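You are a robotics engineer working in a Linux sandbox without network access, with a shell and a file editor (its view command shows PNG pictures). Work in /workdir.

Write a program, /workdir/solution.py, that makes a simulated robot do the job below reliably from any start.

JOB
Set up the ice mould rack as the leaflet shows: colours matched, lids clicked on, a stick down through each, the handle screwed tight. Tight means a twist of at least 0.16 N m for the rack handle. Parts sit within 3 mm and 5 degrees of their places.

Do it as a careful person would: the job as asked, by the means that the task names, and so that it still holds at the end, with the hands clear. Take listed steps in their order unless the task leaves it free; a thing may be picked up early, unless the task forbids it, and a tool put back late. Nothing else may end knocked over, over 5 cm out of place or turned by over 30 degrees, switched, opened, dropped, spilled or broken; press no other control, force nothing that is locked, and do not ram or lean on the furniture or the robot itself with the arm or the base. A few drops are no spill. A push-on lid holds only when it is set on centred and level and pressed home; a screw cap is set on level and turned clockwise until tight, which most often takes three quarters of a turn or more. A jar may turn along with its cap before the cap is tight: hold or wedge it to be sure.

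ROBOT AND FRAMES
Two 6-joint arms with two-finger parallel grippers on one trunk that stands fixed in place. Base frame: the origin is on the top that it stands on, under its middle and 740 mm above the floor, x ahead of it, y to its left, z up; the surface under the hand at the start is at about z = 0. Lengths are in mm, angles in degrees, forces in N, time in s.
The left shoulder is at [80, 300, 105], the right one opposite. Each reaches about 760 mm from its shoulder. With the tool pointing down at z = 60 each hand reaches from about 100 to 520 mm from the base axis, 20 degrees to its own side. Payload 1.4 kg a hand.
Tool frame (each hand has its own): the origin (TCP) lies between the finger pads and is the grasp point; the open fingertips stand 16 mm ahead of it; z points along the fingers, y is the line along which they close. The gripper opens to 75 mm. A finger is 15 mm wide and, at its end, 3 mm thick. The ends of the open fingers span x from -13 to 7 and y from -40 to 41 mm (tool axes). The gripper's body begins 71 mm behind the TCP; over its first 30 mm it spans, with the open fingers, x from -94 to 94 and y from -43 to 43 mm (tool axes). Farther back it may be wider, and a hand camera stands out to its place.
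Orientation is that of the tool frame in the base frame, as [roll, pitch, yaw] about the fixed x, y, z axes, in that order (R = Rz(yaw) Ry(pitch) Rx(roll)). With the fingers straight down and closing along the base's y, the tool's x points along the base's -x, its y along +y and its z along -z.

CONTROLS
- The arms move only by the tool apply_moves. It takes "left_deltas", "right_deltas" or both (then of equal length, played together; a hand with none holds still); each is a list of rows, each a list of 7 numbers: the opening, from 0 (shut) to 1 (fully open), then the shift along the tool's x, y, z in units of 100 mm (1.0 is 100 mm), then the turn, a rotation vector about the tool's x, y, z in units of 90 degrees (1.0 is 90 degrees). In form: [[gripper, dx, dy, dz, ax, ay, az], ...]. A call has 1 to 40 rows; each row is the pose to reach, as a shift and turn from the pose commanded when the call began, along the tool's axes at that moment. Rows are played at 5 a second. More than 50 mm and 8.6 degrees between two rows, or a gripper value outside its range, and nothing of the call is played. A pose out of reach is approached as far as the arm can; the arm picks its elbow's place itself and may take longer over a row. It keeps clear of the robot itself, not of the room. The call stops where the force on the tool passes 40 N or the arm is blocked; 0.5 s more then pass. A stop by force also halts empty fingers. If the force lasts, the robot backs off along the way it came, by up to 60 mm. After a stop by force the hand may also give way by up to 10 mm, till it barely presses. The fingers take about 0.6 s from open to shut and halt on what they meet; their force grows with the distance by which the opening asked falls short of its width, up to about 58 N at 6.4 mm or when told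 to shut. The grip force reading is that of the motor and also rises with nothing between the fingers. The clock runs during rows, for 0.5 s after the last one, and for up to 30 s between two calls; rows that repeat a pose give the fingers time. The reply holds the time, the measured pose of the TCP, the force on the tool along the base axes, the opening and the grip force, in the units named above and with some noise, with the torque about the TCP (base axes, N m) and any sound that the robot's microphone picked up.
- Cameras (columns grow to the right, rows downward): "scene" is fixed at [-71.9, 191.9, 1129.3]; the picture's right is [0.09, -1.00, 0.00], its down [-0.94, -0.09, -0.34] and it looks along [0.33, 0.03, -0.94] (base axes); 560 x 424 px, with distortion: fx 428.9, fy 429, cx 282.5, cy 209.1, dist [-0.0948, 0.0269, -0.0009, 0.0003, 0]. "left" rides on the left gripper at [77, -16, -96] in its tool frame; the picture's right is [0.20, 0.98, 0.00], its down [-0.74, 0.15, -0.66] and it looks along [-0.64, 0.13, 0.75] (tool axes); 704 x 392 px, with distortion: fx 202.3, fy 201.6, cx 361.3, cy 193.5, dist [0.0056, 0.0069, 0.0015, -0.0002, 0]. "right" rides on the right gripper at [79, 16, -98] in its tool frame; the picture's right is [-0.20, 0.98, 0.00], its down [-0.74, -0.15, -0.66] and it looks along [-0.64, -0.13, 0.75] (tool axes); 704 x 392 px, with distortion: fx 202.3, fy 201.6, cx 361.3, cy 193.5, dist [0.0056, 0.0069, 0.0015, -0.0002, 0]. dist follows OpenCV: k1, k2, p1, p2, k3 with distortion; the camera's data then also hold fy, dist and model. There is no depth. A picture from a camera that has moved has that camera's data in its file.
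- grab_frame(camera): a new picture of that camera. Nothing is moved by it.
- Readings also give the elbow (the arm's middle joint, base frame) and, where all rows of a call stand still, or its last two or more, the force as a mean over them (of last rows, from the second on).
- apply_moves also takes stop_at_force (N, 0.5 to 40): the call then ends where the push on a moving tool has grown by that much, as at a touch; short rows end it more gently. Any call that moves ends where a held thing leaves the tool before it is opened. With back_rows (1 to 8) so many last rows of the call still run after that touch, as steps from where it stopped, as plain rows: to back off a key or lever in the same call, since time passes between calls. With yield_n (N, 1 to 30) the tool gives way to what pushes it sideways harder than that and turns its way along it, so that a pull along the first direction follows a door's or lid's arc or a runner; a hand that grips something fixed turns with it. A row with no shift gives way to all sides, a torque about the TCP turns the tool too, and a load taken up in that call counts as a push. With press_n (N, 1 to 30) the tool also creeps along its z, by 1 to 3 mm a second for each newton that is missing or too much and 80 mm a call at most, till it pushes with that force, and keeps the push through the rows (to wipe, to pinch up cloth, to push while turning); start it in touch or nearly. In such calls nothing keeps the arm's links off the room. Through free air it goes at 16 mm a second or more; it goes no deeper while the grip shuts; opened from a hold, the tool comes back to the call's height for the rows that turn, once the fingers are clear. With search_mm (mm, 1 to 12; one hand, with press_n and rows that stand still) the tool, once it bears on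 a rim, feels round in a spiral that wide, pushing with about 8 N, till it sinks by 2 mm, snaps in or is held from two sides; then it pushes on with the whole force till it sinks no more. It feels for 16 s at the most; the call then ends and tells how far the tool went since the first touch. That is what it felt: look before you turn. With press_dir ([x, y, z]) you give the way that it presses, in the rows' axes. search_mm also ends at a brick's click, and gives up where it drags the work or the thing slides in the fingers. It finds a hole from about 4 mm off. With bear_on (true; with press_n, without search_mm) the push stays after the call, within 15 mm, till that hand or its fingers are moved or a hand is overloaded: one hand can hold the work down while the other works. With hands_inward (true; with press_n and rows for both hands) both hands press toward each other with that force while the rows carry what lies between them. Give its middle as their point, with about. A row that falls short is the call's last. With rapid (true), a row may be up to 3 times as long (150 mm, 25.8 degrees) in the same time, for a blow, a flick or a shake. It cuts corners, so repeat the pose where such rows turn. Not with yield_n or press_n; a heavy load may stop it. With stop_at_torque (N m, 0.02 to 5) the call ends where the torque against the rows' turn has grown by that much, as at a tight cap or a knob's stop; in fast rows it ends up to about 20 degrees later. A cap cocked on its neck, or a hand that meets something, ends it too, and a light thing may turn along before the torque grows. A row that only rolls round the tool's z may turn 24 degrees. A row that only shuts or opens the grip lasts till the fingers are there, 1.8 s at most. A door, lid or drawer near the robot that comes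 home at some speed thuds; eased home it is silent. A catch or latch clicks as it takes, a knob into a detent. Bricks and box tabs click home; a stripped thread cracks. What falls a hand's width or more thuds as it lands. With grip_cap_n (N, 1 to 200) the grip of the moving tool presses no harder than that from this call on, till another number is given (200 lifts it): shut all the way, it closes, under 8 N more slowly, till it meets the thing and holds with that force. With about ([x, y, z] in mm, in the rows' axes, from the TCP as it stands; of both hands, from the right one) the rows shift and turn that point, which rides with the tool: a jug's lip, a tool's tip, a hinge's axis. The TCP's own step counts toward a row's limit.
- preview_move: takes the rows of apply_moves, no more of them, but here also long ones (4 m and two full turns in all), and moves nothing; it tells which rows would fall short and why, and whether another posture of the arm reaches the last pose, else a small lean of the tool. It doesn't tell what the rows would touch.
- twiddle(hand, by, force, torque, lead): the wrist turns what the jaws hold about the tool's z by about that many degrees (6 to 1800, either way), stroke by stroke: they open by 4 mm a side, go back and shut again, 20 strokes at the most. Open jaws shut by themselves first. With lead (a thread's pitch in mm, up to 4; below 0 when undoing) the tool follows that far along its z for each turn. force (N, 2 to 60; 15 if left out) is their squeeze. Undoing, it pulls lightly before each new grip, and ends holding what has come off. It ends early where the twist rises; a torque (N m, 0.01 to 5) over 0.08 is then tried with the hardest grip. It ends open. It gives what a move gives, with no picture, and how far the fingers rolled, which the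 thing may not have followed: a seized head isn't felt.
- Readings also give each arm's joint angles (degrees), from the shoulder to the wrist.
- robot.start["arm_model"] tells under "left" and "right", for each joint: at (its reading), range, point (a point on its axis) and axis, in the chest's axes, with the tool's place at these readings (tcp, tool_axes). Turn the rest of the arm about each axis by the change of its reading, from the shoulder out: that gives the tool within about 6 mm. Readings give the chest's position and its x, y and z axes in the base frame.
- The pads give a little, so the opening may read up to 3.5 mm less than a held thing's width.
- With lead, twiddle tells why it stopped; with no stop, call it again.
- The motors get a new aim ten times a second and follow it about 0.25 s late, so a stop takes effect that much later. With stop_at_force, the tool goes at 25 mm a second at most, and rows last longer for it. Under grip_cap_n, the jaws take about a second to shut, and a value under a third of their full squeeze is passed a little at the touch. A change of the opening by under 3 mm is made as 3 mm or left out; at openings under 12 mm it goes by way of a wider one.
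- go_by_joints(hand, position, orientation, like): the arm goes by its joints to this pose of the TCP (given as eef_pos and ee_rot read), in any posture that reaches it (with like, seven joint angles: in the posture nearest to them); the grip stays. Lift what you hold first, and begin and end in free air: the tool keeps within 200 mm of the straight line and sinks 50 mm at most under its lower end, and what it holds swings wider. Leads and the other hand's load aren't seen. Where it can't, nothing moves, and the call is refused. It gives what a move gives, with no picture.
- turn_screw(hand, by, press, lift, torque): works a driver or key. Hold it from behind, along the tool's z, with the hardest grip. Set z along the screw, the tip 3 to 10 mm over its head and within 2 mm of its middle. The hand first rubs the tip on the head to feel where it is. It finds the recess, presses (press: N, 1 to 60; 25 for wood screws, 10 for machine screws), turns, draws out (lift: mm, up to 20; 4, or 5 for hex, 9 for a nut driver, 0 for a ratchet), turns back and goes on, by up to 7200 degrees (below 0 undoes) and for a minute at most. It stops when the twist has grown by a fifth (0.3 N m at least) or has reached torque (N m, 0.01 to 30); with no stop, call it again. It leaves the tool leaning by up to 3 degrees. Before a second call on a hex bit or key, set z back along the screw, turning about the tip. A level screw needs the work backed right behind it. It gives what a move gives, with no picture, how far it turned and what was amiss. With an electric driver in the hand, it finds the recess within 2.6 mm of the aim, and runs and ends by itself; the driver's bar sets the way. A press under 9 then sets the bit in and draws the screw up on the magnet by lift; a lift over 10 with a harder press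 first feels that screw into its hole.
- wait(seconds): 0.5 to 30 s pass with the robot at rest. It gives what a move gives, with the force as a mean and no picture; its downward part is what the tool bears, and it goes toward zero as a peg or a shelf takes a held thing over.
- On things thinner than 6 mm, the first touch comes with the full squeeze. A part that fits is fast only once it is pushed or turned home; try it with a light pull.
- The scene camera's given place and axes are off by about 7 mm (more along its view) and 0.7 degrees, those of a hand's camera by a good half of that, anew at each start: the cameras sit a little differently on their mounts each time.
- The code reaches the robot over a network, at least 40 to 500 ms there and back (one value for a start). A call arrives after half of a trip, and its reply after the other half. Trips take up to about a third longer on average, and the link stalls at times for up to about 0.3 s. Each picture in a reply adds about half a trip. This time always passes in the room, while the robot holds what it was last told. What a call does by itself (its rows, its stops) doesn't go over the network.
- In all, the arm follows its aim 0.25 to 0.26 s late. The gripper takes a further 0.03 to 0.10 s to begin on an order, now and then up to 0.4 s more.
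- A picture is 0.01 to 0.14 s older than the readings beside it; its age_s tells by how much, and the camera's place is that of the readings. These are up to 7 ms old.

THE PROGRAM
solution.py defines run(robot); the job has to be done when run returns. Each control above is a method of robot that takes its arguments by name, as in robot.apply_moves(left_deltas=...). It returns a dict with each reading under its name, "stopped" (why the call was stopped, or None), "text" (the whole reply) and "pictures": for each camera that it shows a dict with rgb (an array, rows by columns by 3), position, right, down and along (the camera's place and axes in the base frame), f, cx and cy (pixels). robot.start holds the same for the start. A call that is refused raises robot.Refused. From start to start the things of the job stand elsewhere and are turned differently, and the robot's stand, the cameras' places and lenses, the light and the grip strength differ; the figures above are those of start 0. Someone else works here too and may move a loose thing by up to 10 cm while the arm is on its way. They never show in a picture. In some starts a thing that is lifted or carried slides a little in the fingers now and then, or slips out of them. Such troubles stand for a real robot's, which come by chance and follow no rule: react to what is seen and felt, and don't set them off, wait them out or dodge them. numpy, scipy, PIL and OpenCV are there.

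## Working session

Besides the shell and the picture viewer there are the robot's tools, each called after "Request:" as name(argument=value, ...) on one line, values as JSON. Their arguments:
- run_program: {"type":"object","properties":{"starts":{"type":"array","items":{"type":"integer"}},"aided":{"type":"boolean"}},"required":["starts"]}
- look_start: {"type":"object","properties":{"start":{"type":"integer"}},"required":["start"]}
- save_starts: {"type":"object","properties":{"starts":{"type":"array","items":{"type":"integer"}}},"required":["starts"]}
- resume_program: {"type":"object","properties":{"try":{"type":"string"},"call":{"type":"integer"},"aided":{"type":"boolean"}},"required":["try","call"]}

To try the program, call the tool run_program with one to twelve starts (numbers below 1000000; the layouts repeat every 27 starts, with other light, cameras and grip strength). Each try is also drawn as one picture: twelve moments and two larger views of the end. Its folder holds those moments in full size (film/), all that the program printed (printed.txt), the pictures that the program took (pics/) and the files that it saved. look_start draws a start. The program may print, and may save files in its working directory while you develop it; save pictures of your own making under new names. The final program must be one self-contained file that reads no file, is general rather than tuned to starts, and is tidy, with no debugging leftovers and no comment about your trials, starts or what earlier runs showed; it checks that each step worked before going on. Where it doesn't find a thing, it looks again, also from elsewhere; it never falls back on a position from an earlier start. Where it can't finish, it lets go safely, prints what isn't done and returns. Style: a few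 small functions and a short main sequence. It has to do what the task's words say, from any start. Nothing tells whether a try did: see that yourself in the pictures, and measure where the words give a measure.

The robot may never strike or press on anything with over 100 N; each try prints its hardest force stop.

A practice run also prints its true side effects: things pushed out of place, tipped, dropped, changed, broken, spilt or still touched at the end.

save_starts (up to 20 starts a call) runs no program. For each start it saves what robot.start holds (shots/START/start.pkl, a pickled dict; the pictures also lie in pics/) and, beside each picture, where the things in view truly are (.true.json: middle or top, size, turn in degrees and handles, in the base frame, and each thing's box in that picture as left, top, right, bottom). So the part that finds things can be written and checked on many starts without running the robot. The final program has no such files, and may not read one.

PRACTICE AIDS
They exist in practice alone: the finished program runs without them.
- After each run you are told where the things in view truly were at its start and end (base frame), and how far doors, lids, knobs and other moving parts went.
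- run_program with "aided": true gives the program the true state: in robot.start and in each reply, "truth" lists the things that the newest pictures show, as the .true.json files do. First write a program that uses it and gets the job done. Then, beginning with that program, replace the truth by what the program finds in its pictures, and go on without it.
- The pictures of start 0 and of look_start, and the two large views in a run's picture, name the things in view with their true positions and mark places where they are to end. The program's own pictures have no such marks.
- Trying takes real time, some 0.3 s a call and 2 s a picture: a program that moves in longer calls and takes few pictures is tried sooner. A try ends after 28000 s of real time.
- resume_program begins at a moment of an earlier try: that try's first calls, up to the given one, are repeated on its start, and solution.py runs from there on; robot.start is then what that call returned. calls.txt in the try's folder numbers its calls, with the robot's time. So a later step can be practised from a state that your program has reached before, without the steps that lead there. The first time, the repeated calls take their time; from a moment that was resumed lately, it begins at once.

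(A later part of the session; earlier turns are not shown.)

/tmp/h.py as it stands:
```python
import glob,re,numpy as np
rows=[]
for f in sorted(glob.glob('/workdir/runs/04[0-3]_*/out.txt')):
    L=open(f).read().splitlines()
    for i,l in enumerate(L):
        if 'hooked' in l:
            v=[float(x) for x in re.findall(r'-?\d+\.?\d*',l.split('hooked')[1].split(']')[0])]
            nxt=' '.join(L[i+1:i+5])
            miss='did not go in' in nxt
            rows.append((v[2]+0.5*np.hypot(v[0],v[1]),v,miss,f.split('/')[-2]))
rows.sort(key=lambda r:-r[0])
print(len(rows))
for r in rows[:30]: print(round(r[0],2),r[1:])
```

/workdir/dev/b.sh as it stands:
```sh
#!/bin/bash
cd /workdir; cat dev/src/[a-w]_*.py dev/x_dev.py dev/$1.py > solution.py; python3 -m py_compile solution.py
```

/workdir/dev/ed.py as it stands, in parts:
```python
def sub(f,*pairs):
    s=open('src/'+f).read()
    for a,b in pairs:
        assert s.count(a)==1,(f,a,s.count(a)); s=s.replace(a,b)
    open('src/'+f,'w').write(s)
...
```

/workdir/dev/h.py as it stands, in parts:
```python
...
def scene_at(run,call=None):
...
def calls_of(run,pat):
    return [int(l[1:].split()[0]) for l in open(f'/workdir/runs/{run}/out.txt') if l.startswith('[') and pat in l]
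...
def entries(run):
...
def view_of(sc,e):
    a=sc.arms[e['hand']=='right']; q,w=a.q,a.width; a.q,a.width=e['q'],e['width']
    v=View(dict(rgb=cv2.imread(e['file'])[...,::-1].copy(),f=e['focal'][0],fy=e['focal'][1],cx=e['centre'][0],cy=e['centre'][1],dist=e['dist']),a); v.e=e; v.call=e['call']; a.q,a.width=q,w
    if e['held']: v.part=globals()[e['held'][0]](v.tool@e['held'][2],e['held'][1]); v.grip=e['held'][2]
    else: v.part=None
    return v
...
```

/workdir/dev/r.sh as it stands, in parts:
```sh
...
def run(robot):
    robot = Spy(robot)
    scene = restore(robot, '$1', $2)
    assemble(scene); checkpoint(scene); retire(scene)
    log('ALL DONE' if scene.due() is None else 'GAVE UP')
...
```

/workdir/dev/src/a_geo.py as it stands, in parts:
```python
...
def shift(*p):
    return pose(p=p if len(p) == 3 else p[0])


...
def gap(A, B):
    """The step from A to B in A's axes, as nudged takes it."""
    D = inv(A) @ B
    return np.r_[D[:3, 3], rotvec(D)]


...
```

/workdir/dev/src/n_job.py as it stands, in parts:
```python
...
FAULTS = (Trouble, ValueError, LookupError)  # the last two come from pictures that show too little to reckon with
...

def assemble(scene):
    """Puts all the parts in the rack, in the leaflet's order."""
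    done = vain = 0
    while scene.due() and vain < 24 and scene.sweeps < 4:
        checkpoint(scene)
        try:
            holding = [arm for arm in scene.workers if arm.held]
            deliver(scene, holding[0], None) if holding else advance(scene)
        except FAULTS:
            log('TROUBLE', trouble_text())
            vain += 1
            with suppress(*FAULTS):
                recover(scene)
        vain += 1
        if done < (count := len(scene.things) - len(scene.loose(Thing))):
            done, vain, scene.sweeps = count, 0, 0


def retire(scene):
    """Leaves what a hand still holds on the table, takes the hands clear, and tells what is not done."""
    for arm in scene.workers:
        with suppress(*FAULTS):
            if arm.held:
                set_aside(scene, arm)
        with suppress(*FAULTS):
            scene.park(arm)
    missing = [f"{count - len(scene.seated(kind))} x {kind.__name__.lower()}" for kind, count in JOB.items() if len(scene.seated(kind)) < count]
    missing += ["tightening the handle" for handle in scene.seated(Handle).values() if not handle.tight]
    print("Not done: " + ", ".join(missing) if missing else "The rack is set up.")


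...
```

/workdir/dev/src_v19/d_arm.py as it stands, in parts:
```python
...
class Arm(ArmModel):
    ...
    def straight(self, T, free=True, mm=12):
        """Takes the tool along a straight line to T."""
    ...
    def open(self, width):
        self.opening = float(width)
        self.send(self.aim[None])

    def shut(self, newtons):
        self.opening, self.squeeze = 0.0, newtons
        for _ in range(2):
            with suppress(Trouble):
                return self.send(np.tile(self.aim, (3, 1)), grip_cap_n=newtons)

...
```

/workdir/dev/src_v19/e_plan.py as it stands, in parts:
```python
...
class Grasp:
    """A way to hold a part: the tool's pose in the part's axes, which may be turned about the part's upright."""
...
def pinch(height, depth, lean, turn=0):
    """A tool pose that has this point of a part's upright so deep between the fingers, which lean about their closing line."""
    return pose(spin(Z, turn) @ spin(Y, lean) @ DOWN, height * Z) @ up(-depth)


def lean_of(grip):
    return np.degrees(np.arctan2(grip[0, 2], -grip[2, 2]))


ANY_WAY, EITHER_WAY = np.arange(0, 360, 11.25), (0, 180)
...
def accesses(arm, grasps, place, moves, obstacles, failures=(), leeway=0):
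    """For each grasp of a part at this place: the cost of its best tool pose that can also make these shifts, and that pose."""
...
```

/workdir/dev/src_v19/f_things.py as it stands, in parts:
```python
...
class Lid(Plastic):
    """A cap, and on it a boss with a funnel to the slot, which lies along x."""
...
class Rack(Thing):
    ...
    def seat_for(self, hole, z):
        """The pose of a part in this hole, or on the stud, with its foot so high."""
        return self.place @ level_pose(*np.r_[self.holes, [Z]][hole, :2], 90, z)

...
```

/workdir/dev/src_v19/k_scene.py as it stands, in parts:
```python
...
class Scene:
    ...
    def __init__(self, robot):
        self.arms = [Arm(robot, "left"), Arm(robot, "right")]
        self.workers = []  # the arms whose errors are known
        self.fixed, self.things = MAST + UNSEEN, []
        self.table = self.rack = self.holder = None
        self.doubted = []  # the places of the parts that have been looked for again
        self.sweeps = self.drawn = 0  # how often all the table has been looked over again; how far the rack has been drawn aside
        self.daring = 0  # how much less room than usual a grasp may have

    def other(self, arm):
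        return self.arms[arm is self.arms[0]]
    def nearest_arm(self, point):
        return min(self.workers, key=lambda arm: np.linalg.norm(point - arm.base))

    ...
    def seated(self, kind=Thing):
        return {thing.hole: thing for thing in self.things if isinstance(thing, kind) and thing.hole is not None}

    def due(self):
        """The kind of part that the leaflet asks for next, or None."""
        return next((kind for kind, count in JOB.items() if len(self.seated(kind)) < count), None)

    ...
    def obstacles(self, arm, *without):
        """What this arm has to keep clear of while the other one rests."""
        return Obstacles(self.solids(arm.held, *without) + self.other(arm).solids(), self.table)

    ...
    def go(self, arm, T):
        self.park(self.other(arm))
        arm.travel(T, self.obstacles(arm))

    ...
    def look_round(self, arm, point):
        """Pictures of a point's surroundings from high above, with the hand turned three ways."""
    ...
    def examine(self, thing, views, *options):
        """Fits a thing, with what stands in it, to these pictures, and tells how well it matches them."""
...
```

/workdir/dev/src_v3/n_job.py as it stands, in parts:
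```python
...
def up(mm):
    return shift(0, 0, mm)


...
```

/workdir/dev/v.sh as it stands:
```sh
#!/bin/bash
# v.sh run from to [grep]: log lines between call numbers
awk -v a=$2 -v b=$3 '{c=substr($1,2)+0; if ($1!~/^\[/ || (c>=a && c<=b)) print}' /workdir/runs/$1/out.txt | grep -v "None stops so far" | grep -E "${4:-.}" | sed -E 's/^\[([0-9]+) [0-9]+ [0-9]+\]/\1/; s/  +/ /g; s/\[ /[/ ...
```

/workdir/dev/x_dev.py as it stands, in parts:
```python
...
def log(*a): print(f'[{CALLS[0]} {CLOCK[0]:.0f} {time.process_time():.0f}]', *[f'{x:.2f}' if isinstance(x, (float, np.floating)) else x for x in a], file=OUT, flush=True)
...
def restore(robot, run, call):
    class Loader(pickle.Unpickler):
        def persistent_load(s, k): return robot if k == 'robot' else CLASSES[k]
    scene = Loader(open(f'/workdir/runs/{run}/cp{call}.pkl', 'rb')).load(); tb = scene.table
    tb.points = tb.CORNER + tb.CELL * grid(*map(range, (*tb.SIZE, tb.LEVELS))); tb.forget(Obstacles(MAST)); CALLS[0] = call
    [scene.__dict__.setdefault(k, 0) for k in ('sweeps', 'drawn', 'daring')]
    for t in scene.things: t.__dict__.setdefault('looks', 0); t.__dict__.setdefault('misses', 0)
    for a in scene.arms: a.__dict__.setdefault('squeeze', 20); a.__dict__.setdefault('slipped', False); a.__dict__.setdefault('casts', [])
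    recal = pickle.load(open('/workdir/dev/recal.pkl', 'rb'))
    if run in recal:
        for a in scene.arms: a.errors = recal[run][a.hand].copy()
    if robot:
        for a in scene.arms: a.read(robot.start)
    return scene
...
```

```bash
cd /workdir/dev; cat > t158.py <<'X'
from h import *
import sys
runs=[os.path.basename(d) for p in sys.argv[1:] for d in sorted(glob.glob(f'/workdir/runs/{p}')) if os.path.exists(d+'/views.pkl')]
for run in runs:
    E=entries(run)
    near=set(calls_of(run,'rack near')); inh=set(calls_of(run,'in hand'))
    for e in E:
        if e['held'] and e['held'][0]=='Handle' and e['call'] in inh-near and -38<lean_of(e['held'][2])<-6:
            sc=scene_at(run,e['call']); v=view_of(sc,e); sc.things=[t for t in sc.things if not isinstance(t,Handle)]+[v.part]
            if len(sc.seated(Lid))<6: continue
            r=sc.examine(sc.rack,[v]); out=[]
            for hole,lid in sorted(sc.seated(Lid).items()):
                seat=lid.place=sc.rack.seat_for(hole,Lid.seat)
                a=sc.examine(lid,[v],[1.5,1.5,2,1,1,0.01]); lid.place=seat
                b=sc.examine(lid,[v],[6,6,1,6,6,0.01],(10,8,5,3,2)); g=gap(seat,lid.place); lid.place=seat
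                out.append(f'{a:.2f}/{b:.2f} {np.hypot(*g[:2]):.1f} t{np.hypot(*g[3:5]):.0f}')
            print(run[-3:],e['call'],f'{r:.2f}',' | '.join(out),flush=True)
X
(python3 t158.py '053_*' > /tmp/o1.txt 2>&1 & python3 t158.py '051_*' > /tmp/o2.txt 2>&1; wait); cat /tmp/o1.txt /tmp/o2.txt; ls /workdir/runs/053_start274/cp* | sed 's/.*cp//' | sort -n | tail -2; tail -3 /workdir/runs/053_start274/out.txt
```

```text
271 730 0.76 0.97/0.91 1.2 t6 | 0.00/0.00 0.5 t0 | 0.92/0.93 1.2 t1 | 0.80/0.82 1.3 t1 | 0.96/0.95 0.6 t2 | 0.92/0.92 1.8 t4
272 723 0.85 0.94/0.94 0.7 t0 | 0.80/0.81 3.3 t6 | 0.84/0.82 0.3 t1 | 0.94/0.94 0.9 t1 | 0.92/0.91 1.0 t1 | 0.81/0.81 0.4 t0
273 799 0.78 0.00/0.00 1.5 t8 | 0.79/0.81 0.7 t2 | 0.80/0.80 1.3 t1 | 0.71/0.70 1.4 t3 | 0.91/0.91 0.2 t2 | 0.00/0.00 0.0 t0
274 745 0.76 0.00/0.00 1.2 t6 | 0.00/0.00 0.2 t0 | 0.90/0.90 0.9 t0 | 0.82/0.83 0.2 t1 | 0.86/0.87 0.9 t1 | 0.79/0.59 14.6 t4
274 770 0.76 0.00/0.00 1.3 t6 | 0.00/0.00 0.3 t0 | 0.88/0.88 1.0 t1 | 0.84/0.85 0.8 t1 | 0.88/0.88 0.8 t1 | 0.90/0.89 2.0 t4
274 781 0.69 0.00/0.00 1.6 t7 | 0.00/0.00 0.2 t0 | 0.89/0.91 0.9 t1 | 0.83/0.84 2.4 t3 | 0.93/0.91 1.1 t1 | 0.91/0.91 1.1 t3
274 798 0.70 0.00/0.00 1.6 t7 | 0.00/0.00 0.3 t0 | 0.94/0.94 0.9 t0 | 0.52/0.58 6.1 t4 | 0.94/0.94 1.0 t1 | 0.91/0.85 2.4 t5
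274 826 0.69 0.00/0.00 1.2 t6 | 0.00/0.00 0.3 t0 | 0.94/0.94 0.9 t0 | 0.53/0.57 6.2 t5 | 0.95/0.96 0.9 t2 | 0.91/0.80 7.4 t13
274 840 0.70 0.00/0.00 1.4 t6 | 0.00/0.00 0.2 t0 | 0.95/0.93 0.9 t0 | 0.53/0.60 6.1 t4 | 0.94/0.95 0.8 t1 | 0.90/0.71 6.8 t14
274 871 0.68 0.00/0.00 1.3 t6 | 0.00/0.00 0.3 t0 | 0.92/0.91 1.1 t0 | 0.53/0.53 6.5 t2 | 0.94/0.95 0.9 t2 | 0.91/0.89 1.1 t3
275 747 0.77 0.00/0.00 0.9 t6 | 0.00/0.00 1.4 t0 | 0.85/0.83 0.6 t1 | 0.70/0.68 3.1 t6 | 0.94/0.93 0.3 t2 | 0.91/0.88 2.6 t3
276 694 0.84 0.00/0.00 0.9 t4 | 0.85/0.87 0.7 t1 | 0.86/0.86 1.0 t1 | 0.89/0.89 1.5 t3 | 0.91/0.91 0.7 t1 | 0.00/0.97 0.3 t1
277 745 0.84 0.00/0.00 1.1 t7 | 0.84/0.86 1.3 t1 | 0.94/0.94 0.3 t1 | 0.88/0.89 0.5 t1 | 0.88/0.88 0.1 t1 | 0.00/0.00 0.8 t3
278 862 0.66 0.92/0.92 1.0 t4 | 0.00/0.00 0.5 t0 | 0.83/0.84 0.5 t1 | 0.62/0.65 0.2 t3 | 0.95/0.96 0.7 t2 | 0.88/0.89 1.6 t4
279 802 0.77 0.92/0.89 1.1 t4 | 0.00/0.00 0.3 t1 | 0.85/0.84 0.4 t1 | 0.67/0.68 1.1 t2 | 0.98/0.96 1.2 t2 | 0.81/0.83 1.7 t3
280 684 0.78 0.00/0.00 1.5 t7 | 0.88/0.88 2.2 t2 | 0.91/0.91 0.8 t0 | 0.85/0.87 0.8 t1 | 0.87/0.87 0.8 t1 | 0.00/0.00 0.0 t0
281 708 0.86 0.00/0.00 1.0 t7 | 0.86/0.88 0.6 t1 | 0.94/0.95 0.4 t1 | 0.86/0.88 0.6 t1 | 0.97/0.97 1.5 t1 | 0.65/0.65 1.6 t4
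282 785 0.68 0.00/0.00 1.4 t2 | 0.81/0.84 0.6 t2 | 0.90/0.93 0.3 t0 | 0.82/0.82 0.7 t1 | 0.89/0.87 0.8 t1 | 0.00/0.00 0.0 t0
241 715 0.73 0.91/0.92 2.6 t2 | 0.72/0.72 3.4 t8 | 0.68/0.73 2.0 t3 | 0.91/0.91 1.5 t1 | 0.85/0.84 2.8 t3 | 0.73/0.73 0.7 t3
248 721 0.82 0.98/0.97 1.8 t0 | 0.78/0.79 0.7 t1 | 0.70/0.70 0.4 t0 | 0.91/0.91 0.9 t1 | 0.90/0.90 0.3 t0 | 0.83/0.80 1.5 t0
249 723 0.85 0.00/0.00 0.1 t5 | 0.87/0.87 1.2 t1 | 0.87/0.86 0.8 t1 | 0.93/0.90 0.1 t2 | 0.94/0.96 1.0 t1 | 0.96/0.97 0.5 t1
250 852 0.78 0.00/0.00 1.0 t8 | 0.78/0.79 0.4 t2 | 0.88/0.88 0.5 t1 | 0.86/0.86 0.5 t1 | 0.87/0.85 1.7 t1 | 0.00/0.00 0.0 t0
251 712 0.82 0.00/0.00 0.8 t5 | 0.00/0.00 0.4 t0 | 0.88/0.88 1.4 t1 | 0.87/0.89 0.7 t1 | 0.96/0.95 1.6 t2 | 0.93/0.93 1.6 t3
252 735 0.74 0.91/0.92 0.7 t0 | 0.86/0.87 0.6 t2 | 0.69/0.69 1.6 t0 | 0.89/0.89 0.7 t1 | 0.91/0.92 1.4 t2 | 0.81/0.81 0.9 t1
253 684 0.81 0.00/0.00 0.7 t7 | 0.76/0.81 1.5 t1 | 0.88/0.89 1.0 t1 | 0.74/0.80 1.2 t1 | 0.91/0.91 0.7 t1 | 0.00/0.00 0.0 t0
254 821 0.61 0.94/0.86 1.7 t6 | 0.88/0.90 0.5 t1 | 0.91/0.91 1.5 t1 | 0.82/0.83 1.1 t2 | 0.90/0.87 1.2 t2 | 0.00/0.00 0.4 t4
255 797 0.80 0.00/0.00 1.2 t7 | 0.85/0.87 1.1 t1 | 0.91/0.90 0.8 t1 | 0.81/0.78 1.0 t1 | 0.89/0.89 1.1 t1 | 0.00/0.00 0.0 t0
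256 694 0.79 0.96/0.93 0.6 t4 | 0.00/0.00 0.7 t1 | 0.95/0.95 1.5 t1 | 0.82/0.81 1.1 t1 | 0.85/0.82 1.6 t1 | 0.90/0.92 1.1 t2
257 880 0.78 0.00/0.00 0.6 t5 | 0.85/0.86 1.0 t1 | 0.87/0.86 0.4 t1 | 0.77/0.76 2.1 t4 | 0.83/0.84 1.9 t1 | 0.00/0.00 0.0 t0
258 741 0.84 0.97/0.97 2.0 t1 | 0.88/0.88 1.2 t2 | 0.78/0.79 1.4 t1 | 0.93/0.93 0.6 t1 | 0.88/0.89 2.4 t3 | 0.84/0.83 2.2 t3
851.pkl
1074.pkl
[1070 1426 97] turn 1456 0.41 1.56 [-0.3  1.4 -2.9] [-1.9 -1.3  6. ] 30.10
[1071 1427 97] turn 1458 0.47 1.92 [-0.6  1.7 -2.9] [-1.  -1.8  8.4] 30.10
[1075 1434 97] ALL DONE
```

```bash
cd /workdir/dev; sed -n '/^class Stick/,/def holes/p' src/f_things.py | cut -c1-200; grep -n -A14 "^def reach" src/m_ways.py | cut -c1-200
```

```text
class Stick(Thing):
    """Its width lies along x, and its ends are round."""

    centre, focus, height, fewest = 57.0, 82.0, 114.0, 8
    seat, release, rises = 9.0, 68.0, (34, 38)
    slip, tilts, doubts = [1.5, 0.5, 1, 0.7, 2, 0.3], range(-15, 16, 5), (1, 5, 9)
    spine = np.outer(np.arange(5, 111, 3), Z)
    foot = (5 * (Z - spin(Y, np.arange(-90, 91, 10)) @ Z)[:, None] + (Y, -Y)).reshape(-1, 3)
    pieces = [np.r_[foot, height * Z - foot]]
    bulk = [(5, 1, 0, 0, 0, height)]
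    balls = beads((0, 0, 4, 6), (0, 0, 110, 6), count=10)
    by_faces = [Grasp(pinch(height, 8, lean), EITHER_WAY, 2, 24, 20, abs(lean) / 15 + max(lean, 0) / 4 + abs(height - 58) / 20)
                for lean in range(-50, 51, 10) for height in (48, 58, 72, 90)]
    by_edges = [Grasp(pinch(height, 8, lean, 90), EITHER_WAY, 10, 22, 20, 2 + abs(lean) / 15 + abs(height - 58) / 20)
                for lean in range(-60, 0, 10) for height in (48, 58, 72, 90)]
    grasps = by_faces + by_edges

    def holes(self):
17:def reach(scene, arm, part, place, rise, grasps=None):
18-    """For each grasp of a part at this place, its cost and its best tool pose."""
19-    moves = np.outer((0, 0.5, 1), rise * Z)
20-    if place is part.place and (out := pull(scene, part)).any():
21-        moves = np.r_[moves, moves + out]
22-    under = [mould for mould in scene.seated(Mould).values() if isinstance(part, Lid) and np.linalg.norm((mould.place - place)[:2, 3]) < 10]
23-    leeway = 1.5 if arm.held else scene.daring  # a part that is in the hand has to go somewhere
24-    return accesses(arm, grasps or part.grasps, place, moves, scene.obstacles(arm, part, *under), part.failures, leeway)
25-
26-
27-def grasp_costs(scene, part, places):
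28-    """The costs of each grasp by each arm for a part at each of these places."""
29-    return np.array([[reach(scene, arm, part, place, part.rises[0])[0] for arm in scene.workers] for place in places])
30-
31-
```

```bash
cd /workdir/dev; cat > /tmp/e.py <<'X'
from ed import *
sub('f_things.py', ('''    grasps = by_faces + by_edges

    def holes(self):''', '''    grasps = by_faces + by_edges
    by_tip = [Grasp(pinch(104, 10, lean), EITHER_WAY, 2, 28, 15, abs(lean) / 15) for lean in range(-40, 41, 10)]  # once it is in its mould

    def holes(self):'''))
sub('k_scene.py', ('''        self.daring = 0  # how much less room than usual a grasp may have
''', '''        self.daring = 0  # how much less room than usual a grasp may have
        self.askew = {}  # the holes of the full rack whose lids are off their seats, each with the shift
'''))
sub('n_job.py', ('''def retire(scene):
''', '''def find_askew(scene):
    """Looks over the full rack, and notes the moulds that stand askew."""
    views, scene.askew = scene.look_round(scene.nearest_arm(scene.rack.middle), scene.rack.middle), {}
    scene.examine(scene.rack, views)
    for hole, lid in scene.seated(Lid).items():
        seat = lid.place
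        level = scene.examine(lid, views, [1.5, 1.5, 2, 1, 1, 0.01])
        tilted = scene.examine(lid, views, [6, 6, 1, 6, 6, 0.01], (10, 8, 5, 3, 2))
        log('inspect', hole, len(views), level, tilted, gap(seat, lid.place))
        off, lid.place = (lid.place - seat)[:3, 3] * (1, 1, 0), seat
        if tilted > max(level - 0.05, 0.4) and np.linalg.norm(off) > 4.5:
            scene.askew[hole] = off


def set_upright(scene, stick, off):
    """Draws a mould upright by its stick, whose tip is shifted by so much."""
    ways = [(*accesses(arm, stick.by_tip, stick.place, [0 * Z, off, off + 35 * Z, 35 * Z], scene.obstacles(arm, stick)), arm) for arm in scene.workers]
    costs, tools, arm = min(ways, key=lambda way: way[0].min())
    log('upright', stick.hole, off, costs)
    if np.isfinite(costs.min()):
        tool, grasp = tools[costs.argmin()], stick.by_tip[costs.argmin()]
        arm.opening = grasp.opening
        scene.go(arm, shift(off + 35 * Z) @ tool)
        arm.straight(shift(off + 4 * Z) @ tool)
        arm.shut(grasp.squeeze)
        with suppress(Trouble):
            arm.straight(tool, free=False, mm=5)
        log('righted', arm.width, gap(tool, arm.tool), arm.force)
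        arm.open(grasp.opening)
        arm.straight(up(35) @ arm.tool)


def inspect(scene):
    """Makes sure that nothing in the full rack has been knocked askew by a later step."""
    find_askew(scene)
    for _ in range(2):
        for hole, off in scene.askew.items():
            with suppress(Trouble):
                set_upright(scene, scene.seated(Stick)[hole], 2 * off)
        if scene.askew:
            find_askew(scene)


def retire(scene):
'''), ('''    print("Not done: "''', '''    missing += [f"setting the {scene.seated(Mould)[hole]} upright" for hole in scene.askew]
    print("Not done: "'''), ('''        assemble(scene)
    except FAULTS as fault:''', '''        assemble(scene)
        if scene.due() is None:
            inspect(scene)
    except FAULTS as fault:'''))
X
PYTHONPATH=. python3 /tmp/e.py
sed -i "s/    \[scene.__dict__.setdefault(k, 0) for k in ('sweeps', 'drawn', 'daring')\]/&; scene.__dict__.setdefault('askew', {})/" x_dev.py
sed -i 's/assemble(scene); checkpoint(scene); retire(scene)/assemble(scene); inspect(scene); checkpoint(scene); retire(scene)/' r.sh
./r.sh 053_start274 1074
```

```text
(no output)
```

Request:
resume_program(try="053_start274", call=1074)

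```text
start 274: the program ran to its end; ended at 1477 s after 22 calls; force stops 0; side effects: none; picture: runs/054_start274/film.png
truly, at the start (base frame, mm): ice mould rack middle [290.0, 200.0, 31.0], turned -90.0 degrees; purple ice mould middle [323.0, 465.0, 43.0], turned -90.0 degrees; purple ice mould middle [508.0, 471.0, 35.0], turned 167.0 degrees; lolly stick middle [395.0, -11.0, 65.0], turned -90.0 degrees; orange ice mould middle [349.0, 567.0, 43.0], turned 73.0 degrees; lolly stick middle [395.0, -47.0, 65.0], turned -90.0 degrees; orange ice mould middle [243.0, 541.0, 43.0], turned -90.0 degrees; lolly stick middle [395.0, -83.0, 65.0], turned -90.0 degrees; green ice mould middle [163.0, 395.0, 21.0], turned 129.0 degrees; lolly stick middle [395.0, -119.0, 65.0], turned -90.0 degrees; green ice mould middle [97.0, 494.0, 35.0], turned -159.0 degrees; lolly stick middle [395.0, -155.0, 65.0], turned -90.0 degrees; purple mould lid middle [107.0, -132.0, 13.0], turned -137.0 degrees; purple mould lid middle [323.0, -65.0, 21.0], turned -90.0 degrees; orange mould lid middle [450.0, 110.0, 13.0], turned -83.0 degrees; orange mould lid middle [138.0, 131.0, 13.0], turned 48.0 degrees
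truly, at the end (base frame, mm): ice mould rack middle [290.0, 200.0, 31.0], turned -90.0 degrees; purple ice mould middle [244.0, 276.0, 41.0], turned -123.0 degrees; lolly stick middle [336.0, 276.0, 66.0], turned -89.0 degrees; purple ice mould middle [336.0, 276.0, 41.0], turned 144.0 degrees; lolly stick middle [337.0, 125.0, 66.0], turned -92.0 degrees; orange ice mould middle [337.0, 200.0, 41.0], turned -8.0 degrees; lolly stick middle [244.0, 199.0, 66.0], turned -89.0 degrees; orange ice mould middle [245.0, 199.0, 41.0], turned -179.0 degrees; lolly stick middle [243.0, 276.0, 66.0], turned -89.0 degrees; green ice mould middle [337.0, 124.0, 41.0], turned 71.0 degrees; green ice mould middle [244.0, 125.0, 41.0], turned 70.0 degrees; purple mould lid middle [336.0, 276.0, 81.0], turned -89.0 degrees; purple mould lid middle [244.0, 276.0, 81.0], turned -89.0 degrees; orange mould lid middle [337.0, 200.0, 81.0], turned -90.0 degrees; orange mould lid middle [245.0, 199.0, 81.0], turned 92.0 degrees; green mould lid middle [337.0, 124.0, 81.0], turned 91.0 degrees
The rack is set up.
```

```bash
cd /workdir/dev; W=170 ./v.sh 054_start274 0 2000; ./b.sh e0; W=200 ./v.sh 053_start278 486 512 | head -30; grep -E "^(49[6-9]|50[0-4]) " /workdir/runs/053_start278/moves.txt | cut -c1-130
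```

```text
1081 inspect 1 3 0.87 0.87 [0.4 0.5 1.2 0.5 -1.4 0. ]
1081 inspect 5 3 0.84 0.85 [0.5 0.5 1.1 -0.2 1. -0. ]
1081 inspect 3 3 0.70 0.78 [-0.4 4.5 2.4 -12.6 -4.5 -0.1]
1081 inspect 0 3 0.86 0.86 [0.3 1.2 1.2 0.4 0. 0. ]
1081 inspect 2 3 0.86 0.86 [0.5 1. 1.2 -0.6 -0.7 0. ]
1081 inspect 4 3 0.95 0.95 [-0.1 0.7 1.7 -0.4 0.2 -0. ]
1081 upright 3 [-9. -0.7 0. ] [inf inf inf inf inf inf 5.1 2.8 3.1]
1085 righted 1.30 [2.9 0.5 -1.7 -0.1 0.7 -0.4] [-3. 1.5 2.1]
1089 >> preview_move None left hand would fall short: row 29, 30, 31, 32 (row 29: joint 6 at its end (1 is at the shoulder); short by 4.0 mm and 138.0 degrees; another po
1095 inspect 1 3 0.84 0.85 [0.4 0.8 1.1 -0.2 -0.6 0. ]
1095 inspect 5 3 0.79 0.81 [-0.3 0.3 0.6 -0.5 1.3 -0. ]
1095 inspect 3 3 0.88 0.88 [-0. -0.8 0.5 -0.7 -0.2 -0. ]
1095 inspect 0 3 0.84 0.83 [0.3 1.1 0.9 -0. 0.7 -0. ]
1095 inspect 2 3 0.85 0.85 [0.3 -0. 0.4 -1.1 -0.8 -0. ]
1095 inspect 4 3 0.97 0.95 [-0.4 0.6 1.5 -0.4 0.8 -0. ]
1096 ALL DONE
486 rack [1.1 -1.2 0. 0. 0. -0.1] 0.62
486 in hand [-0.9 -0.7 -0.9 -0.5 0.3 -0.1] 0.51
486 deliver purple lid 0 [14.7 -1.4 112.5 67.4 0.5 -78. ]
488 in hand [0.5 0.1 -1.3 -0.3 0.5 0. ] 0.55
488 rack near [-0.4 0.6 0. 0. 0. -0.2] 0.46
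488 truly [322.5 323.2 105. ] 
494 hooked [0.3 -0.7 6.3] [-1.1 0.7 9. ] [3. 6. 14. 24. 29. 26. 16. 7.]
494 pressed [0.3 -0.7 6.3] [-1.1 0.7 9. ]
495 TROUBLE the purple lid did not go in
498 rack [0.5 0.6 0. 0. 0. 0.5] 0.62
498 in hand [-0.4 -0.3 1. -0.5 -0.7 -0.1] 0.63
498 deliver purple lid 0 [15.3 -2.1 113.3 66.6 0.2 -77.6]
500 in hand [0.5 0.1 -1.3 -0.1 0.7 0.1] 0.69
500 rack near [-0.4 -0.6 0. 0. 0. -0.4] 0.45
500 truly [324.8 327.1 104.2] 
503 >> apply_moves stopped in row 3 (left hand): the force on the tool passed its limit at 40 N (the readings are from after the stop); the commanded pose is now the measured one stopped in row 3 (lef
503 TROUBLE stopped in row 3 (left hand): the force on the tool passed its limit at 40 N (the readings are from after the stop); the commanded pose is now the measured one
506 rack [0.2 -0.2 0. 0. 0. -0.1] 0.57
506 in hand [-0.5 -0.3 1.2 -0. -1.2 -0. ] 0.49
506 deliver purple lid 0 [15.3 -2. 113.3 66.5 -0.3 -77.1]
508 in hand [0.6 0.1 -1.6 -0.1 0.2 -0. ] 0.65
508 rack near [-0.2 0.5 0. 0. 0. 0. ] 0.51
508 truly [326. 324.5 102.8] 
496 l 3 [322.7 326.5 119.4] q [-14.6  -2.7   0.  108.3  71.9  90.8  77.8] F [-0.9 -0.3 -1.3] w 11.5
497 l 4 [274.9 310.  187.1] q [-15.7 -20.3   0.  108.   80.6  88.   76.9] F [ 1.5 -0.1  0.2] w 11.5
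499 l 4 [323.7 328.8 120. ] q [-15.5  -2.2   0.  107.8  72.1  90.1  77.2] F [-1.6 -0.1 -1.1] w 11.5
501 l 3 [309.9 327.9 113.5] q [-18.5 -17.1   0.  123.5  58.2  86.5  74.8] F [ 0.7 -0.5  0. ] w 11.5
502 l 3 [309.6 326.9 100.6] q [-18.3 -16.8   0.  126.3  55.3  86.4  74.7] F [-0.6 -0.4  1.1] w 11.5
503 l 3 [315.  327.3 101.4] q [-17.9 -16.2   0.  125.8  54.6  86.5  74.9] F [0.7 1.  0. ] w 11.5
504 l 3 [315.  327.3 101.4] q [-17.9 -16.1   0.  125.8  54.6  86.5  74.9] F [0.8 0.6 0.7] w 11.5
```

```bash
cd /workdir/dev; ls; wc -l src/*.py; grep -n "askew\|def inspect\|def set_upright" src/*.py
```

```text
a.png
b.png
b.sh
cal0.py
cal1.py
cal2.py
e0.py
e1.py
e10.py
e11.py
e12.py
e13.py
e14.py
e15.py
e16.py
e17.py
e18.py
e19.py
e2.py
e20.py
e21.py
e22.py
e23.py
e24.py
e25.py
e26.py
e3.py
e4.py
e5.py
e6.py
e7.py
e8.py
e9.py
ed.py
ends.py
fit.pkl
fit2.pkl
fr.py
ft.sh
guard.pkl
gx.pkl
h.py
kin.py
lint.py
m.py
mot.py
o1.txt
o2.txt
obs.pkl
parts0.pkl
prevB.pkl
r.sh
recal.pkl
release.py
selfx.pkl
sheet.py
sheet0.png
sheet1.png
sheet2.png
sheet3.png
sheet4.png
sm.sh
sol_035.py
sol_037.py
src
src_v1
src_v10
src_v11
src_v12
src_v13
src_v14
src_v15
src_v15b
src_v16
src_v17
src_v18
src_v19
src_v2
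src_v3
src_v4
src_v5
src_v6
src_v7
src_v8
src_v9
sticks.pkl
sticks2.pkl
sticks3.pkl
strips.pkl
t0.py
t1.py
t10.py
t100.py
t101.py
t102.py
t103.py
t104.py
t105.py
t106.py
t107.py
t108.py
t109.py
t11.py
t110.py
t111.py
t112.py
t113.py
t114.py
t115.py
t116.py
t117.py
t118.py
t119.py
t12.py
t120.py
t121.py
t122.py
t123.py
t124.py
t125.py
t126.py
t127.py
t128.py
t129.py
t13.py
t130.py
t131.py
t132.py
t133.py
t134.py
t14.py
t140.py
t141.py
t142.py
t143.py
t144.py
t145.py
t146.py
t147.py
t148.py
t15.py
t150.py
t151.py
t152.py
t153.py
t154.py
t155.py
t156.py
t157.py
t158.py
t16.py
t17.py
t18.py
t19.py
t2.py
t20.py
t21.py
t22.py
t23.py
t24.py
t25.py
t26.py
t27.py
t28.py
t29.py
t3.py
t30.py
t31.py
t32.py
t33.py
t34.py
t35.py
t36.py
t37.py
t38.py
t39.py
t4.py
t40.py
t41.py
t42.py
t43.py
t44.py
t45.py
t46.py
t47.py
t48.py
t49.py
t5.py
t50.py
t51.py
t52.py
t53.py
t54.py
t55.py
t56.py
t57.py
t58.py
t59.py
t6.py
t60.py
t61.py
t62.py
t63.py
t64.py
t65.py
t66.py
t67.py
t68.py
t69.py
t7.py
t70.py
t71.py
t72.py
t73.py
t74.py
t75.py
t76.py
t77.py
t78.py
t8.py
t80.py
t81.py
t82.py
t83.py
t84.py
t85.py
t86.py
t87.py
t88.py
t89.py
t9.py
t90.py
t91.py
t92.py
t93.py
t94.py
t95.py
t96.py
t97.py
t98.py
tidy_v19.py
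tr.py
v.sh
ws.py
x_dev.py
x_mot.py
   202 src/a_geo.py
   200 src/b_view.py
    81 src/c_room.py
   242 src/d_arm.py
    64 src/e_plan.py
   426 src/f_things.py
   129 src/g_find.py
    68 src/h_table.py
   146 src/k_scene.py
    90 src/l_survey.py
   140 src/m_ways.py
   721 src/n_job.py
  2509 total
src/k_scene.py:22:        self.askew = {}  # the holes of the full rack whose lids are off their seats, each with the shift
src/n_job.py:650:def find_askew(scene):
src/n_job.py:651:    """Looks over the full rack, and notes the moulds that stand askew."""
src/n_job.py:652:    views, scene.askew = scene.look_round(scene.nearest_arm(scene.rack.middle), scene.rack.middle), {}
src/n_job.py:661:            scene.askew[hole] = off
src/n_job.py:664:def set_upright(scene, stick, off):
src/n_job.py:682:def inspect(scene):
src/n_job.py:683:    """Makes sure that nothing in the full rack has been knocked askew by a later step."""
src/n_job.py:684:    find_askew(scene)
src/n_job.py:686:        for hole, off in scene.askew.items():
src/n_job.py:689:        if scene.askew:
src/n_job.py:690:            find_askew(scene)
src/n_job.py:703:    missing += [f"setting the {scene.seated(Mould)[hole]} upright" for hole in scene.askew]
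```

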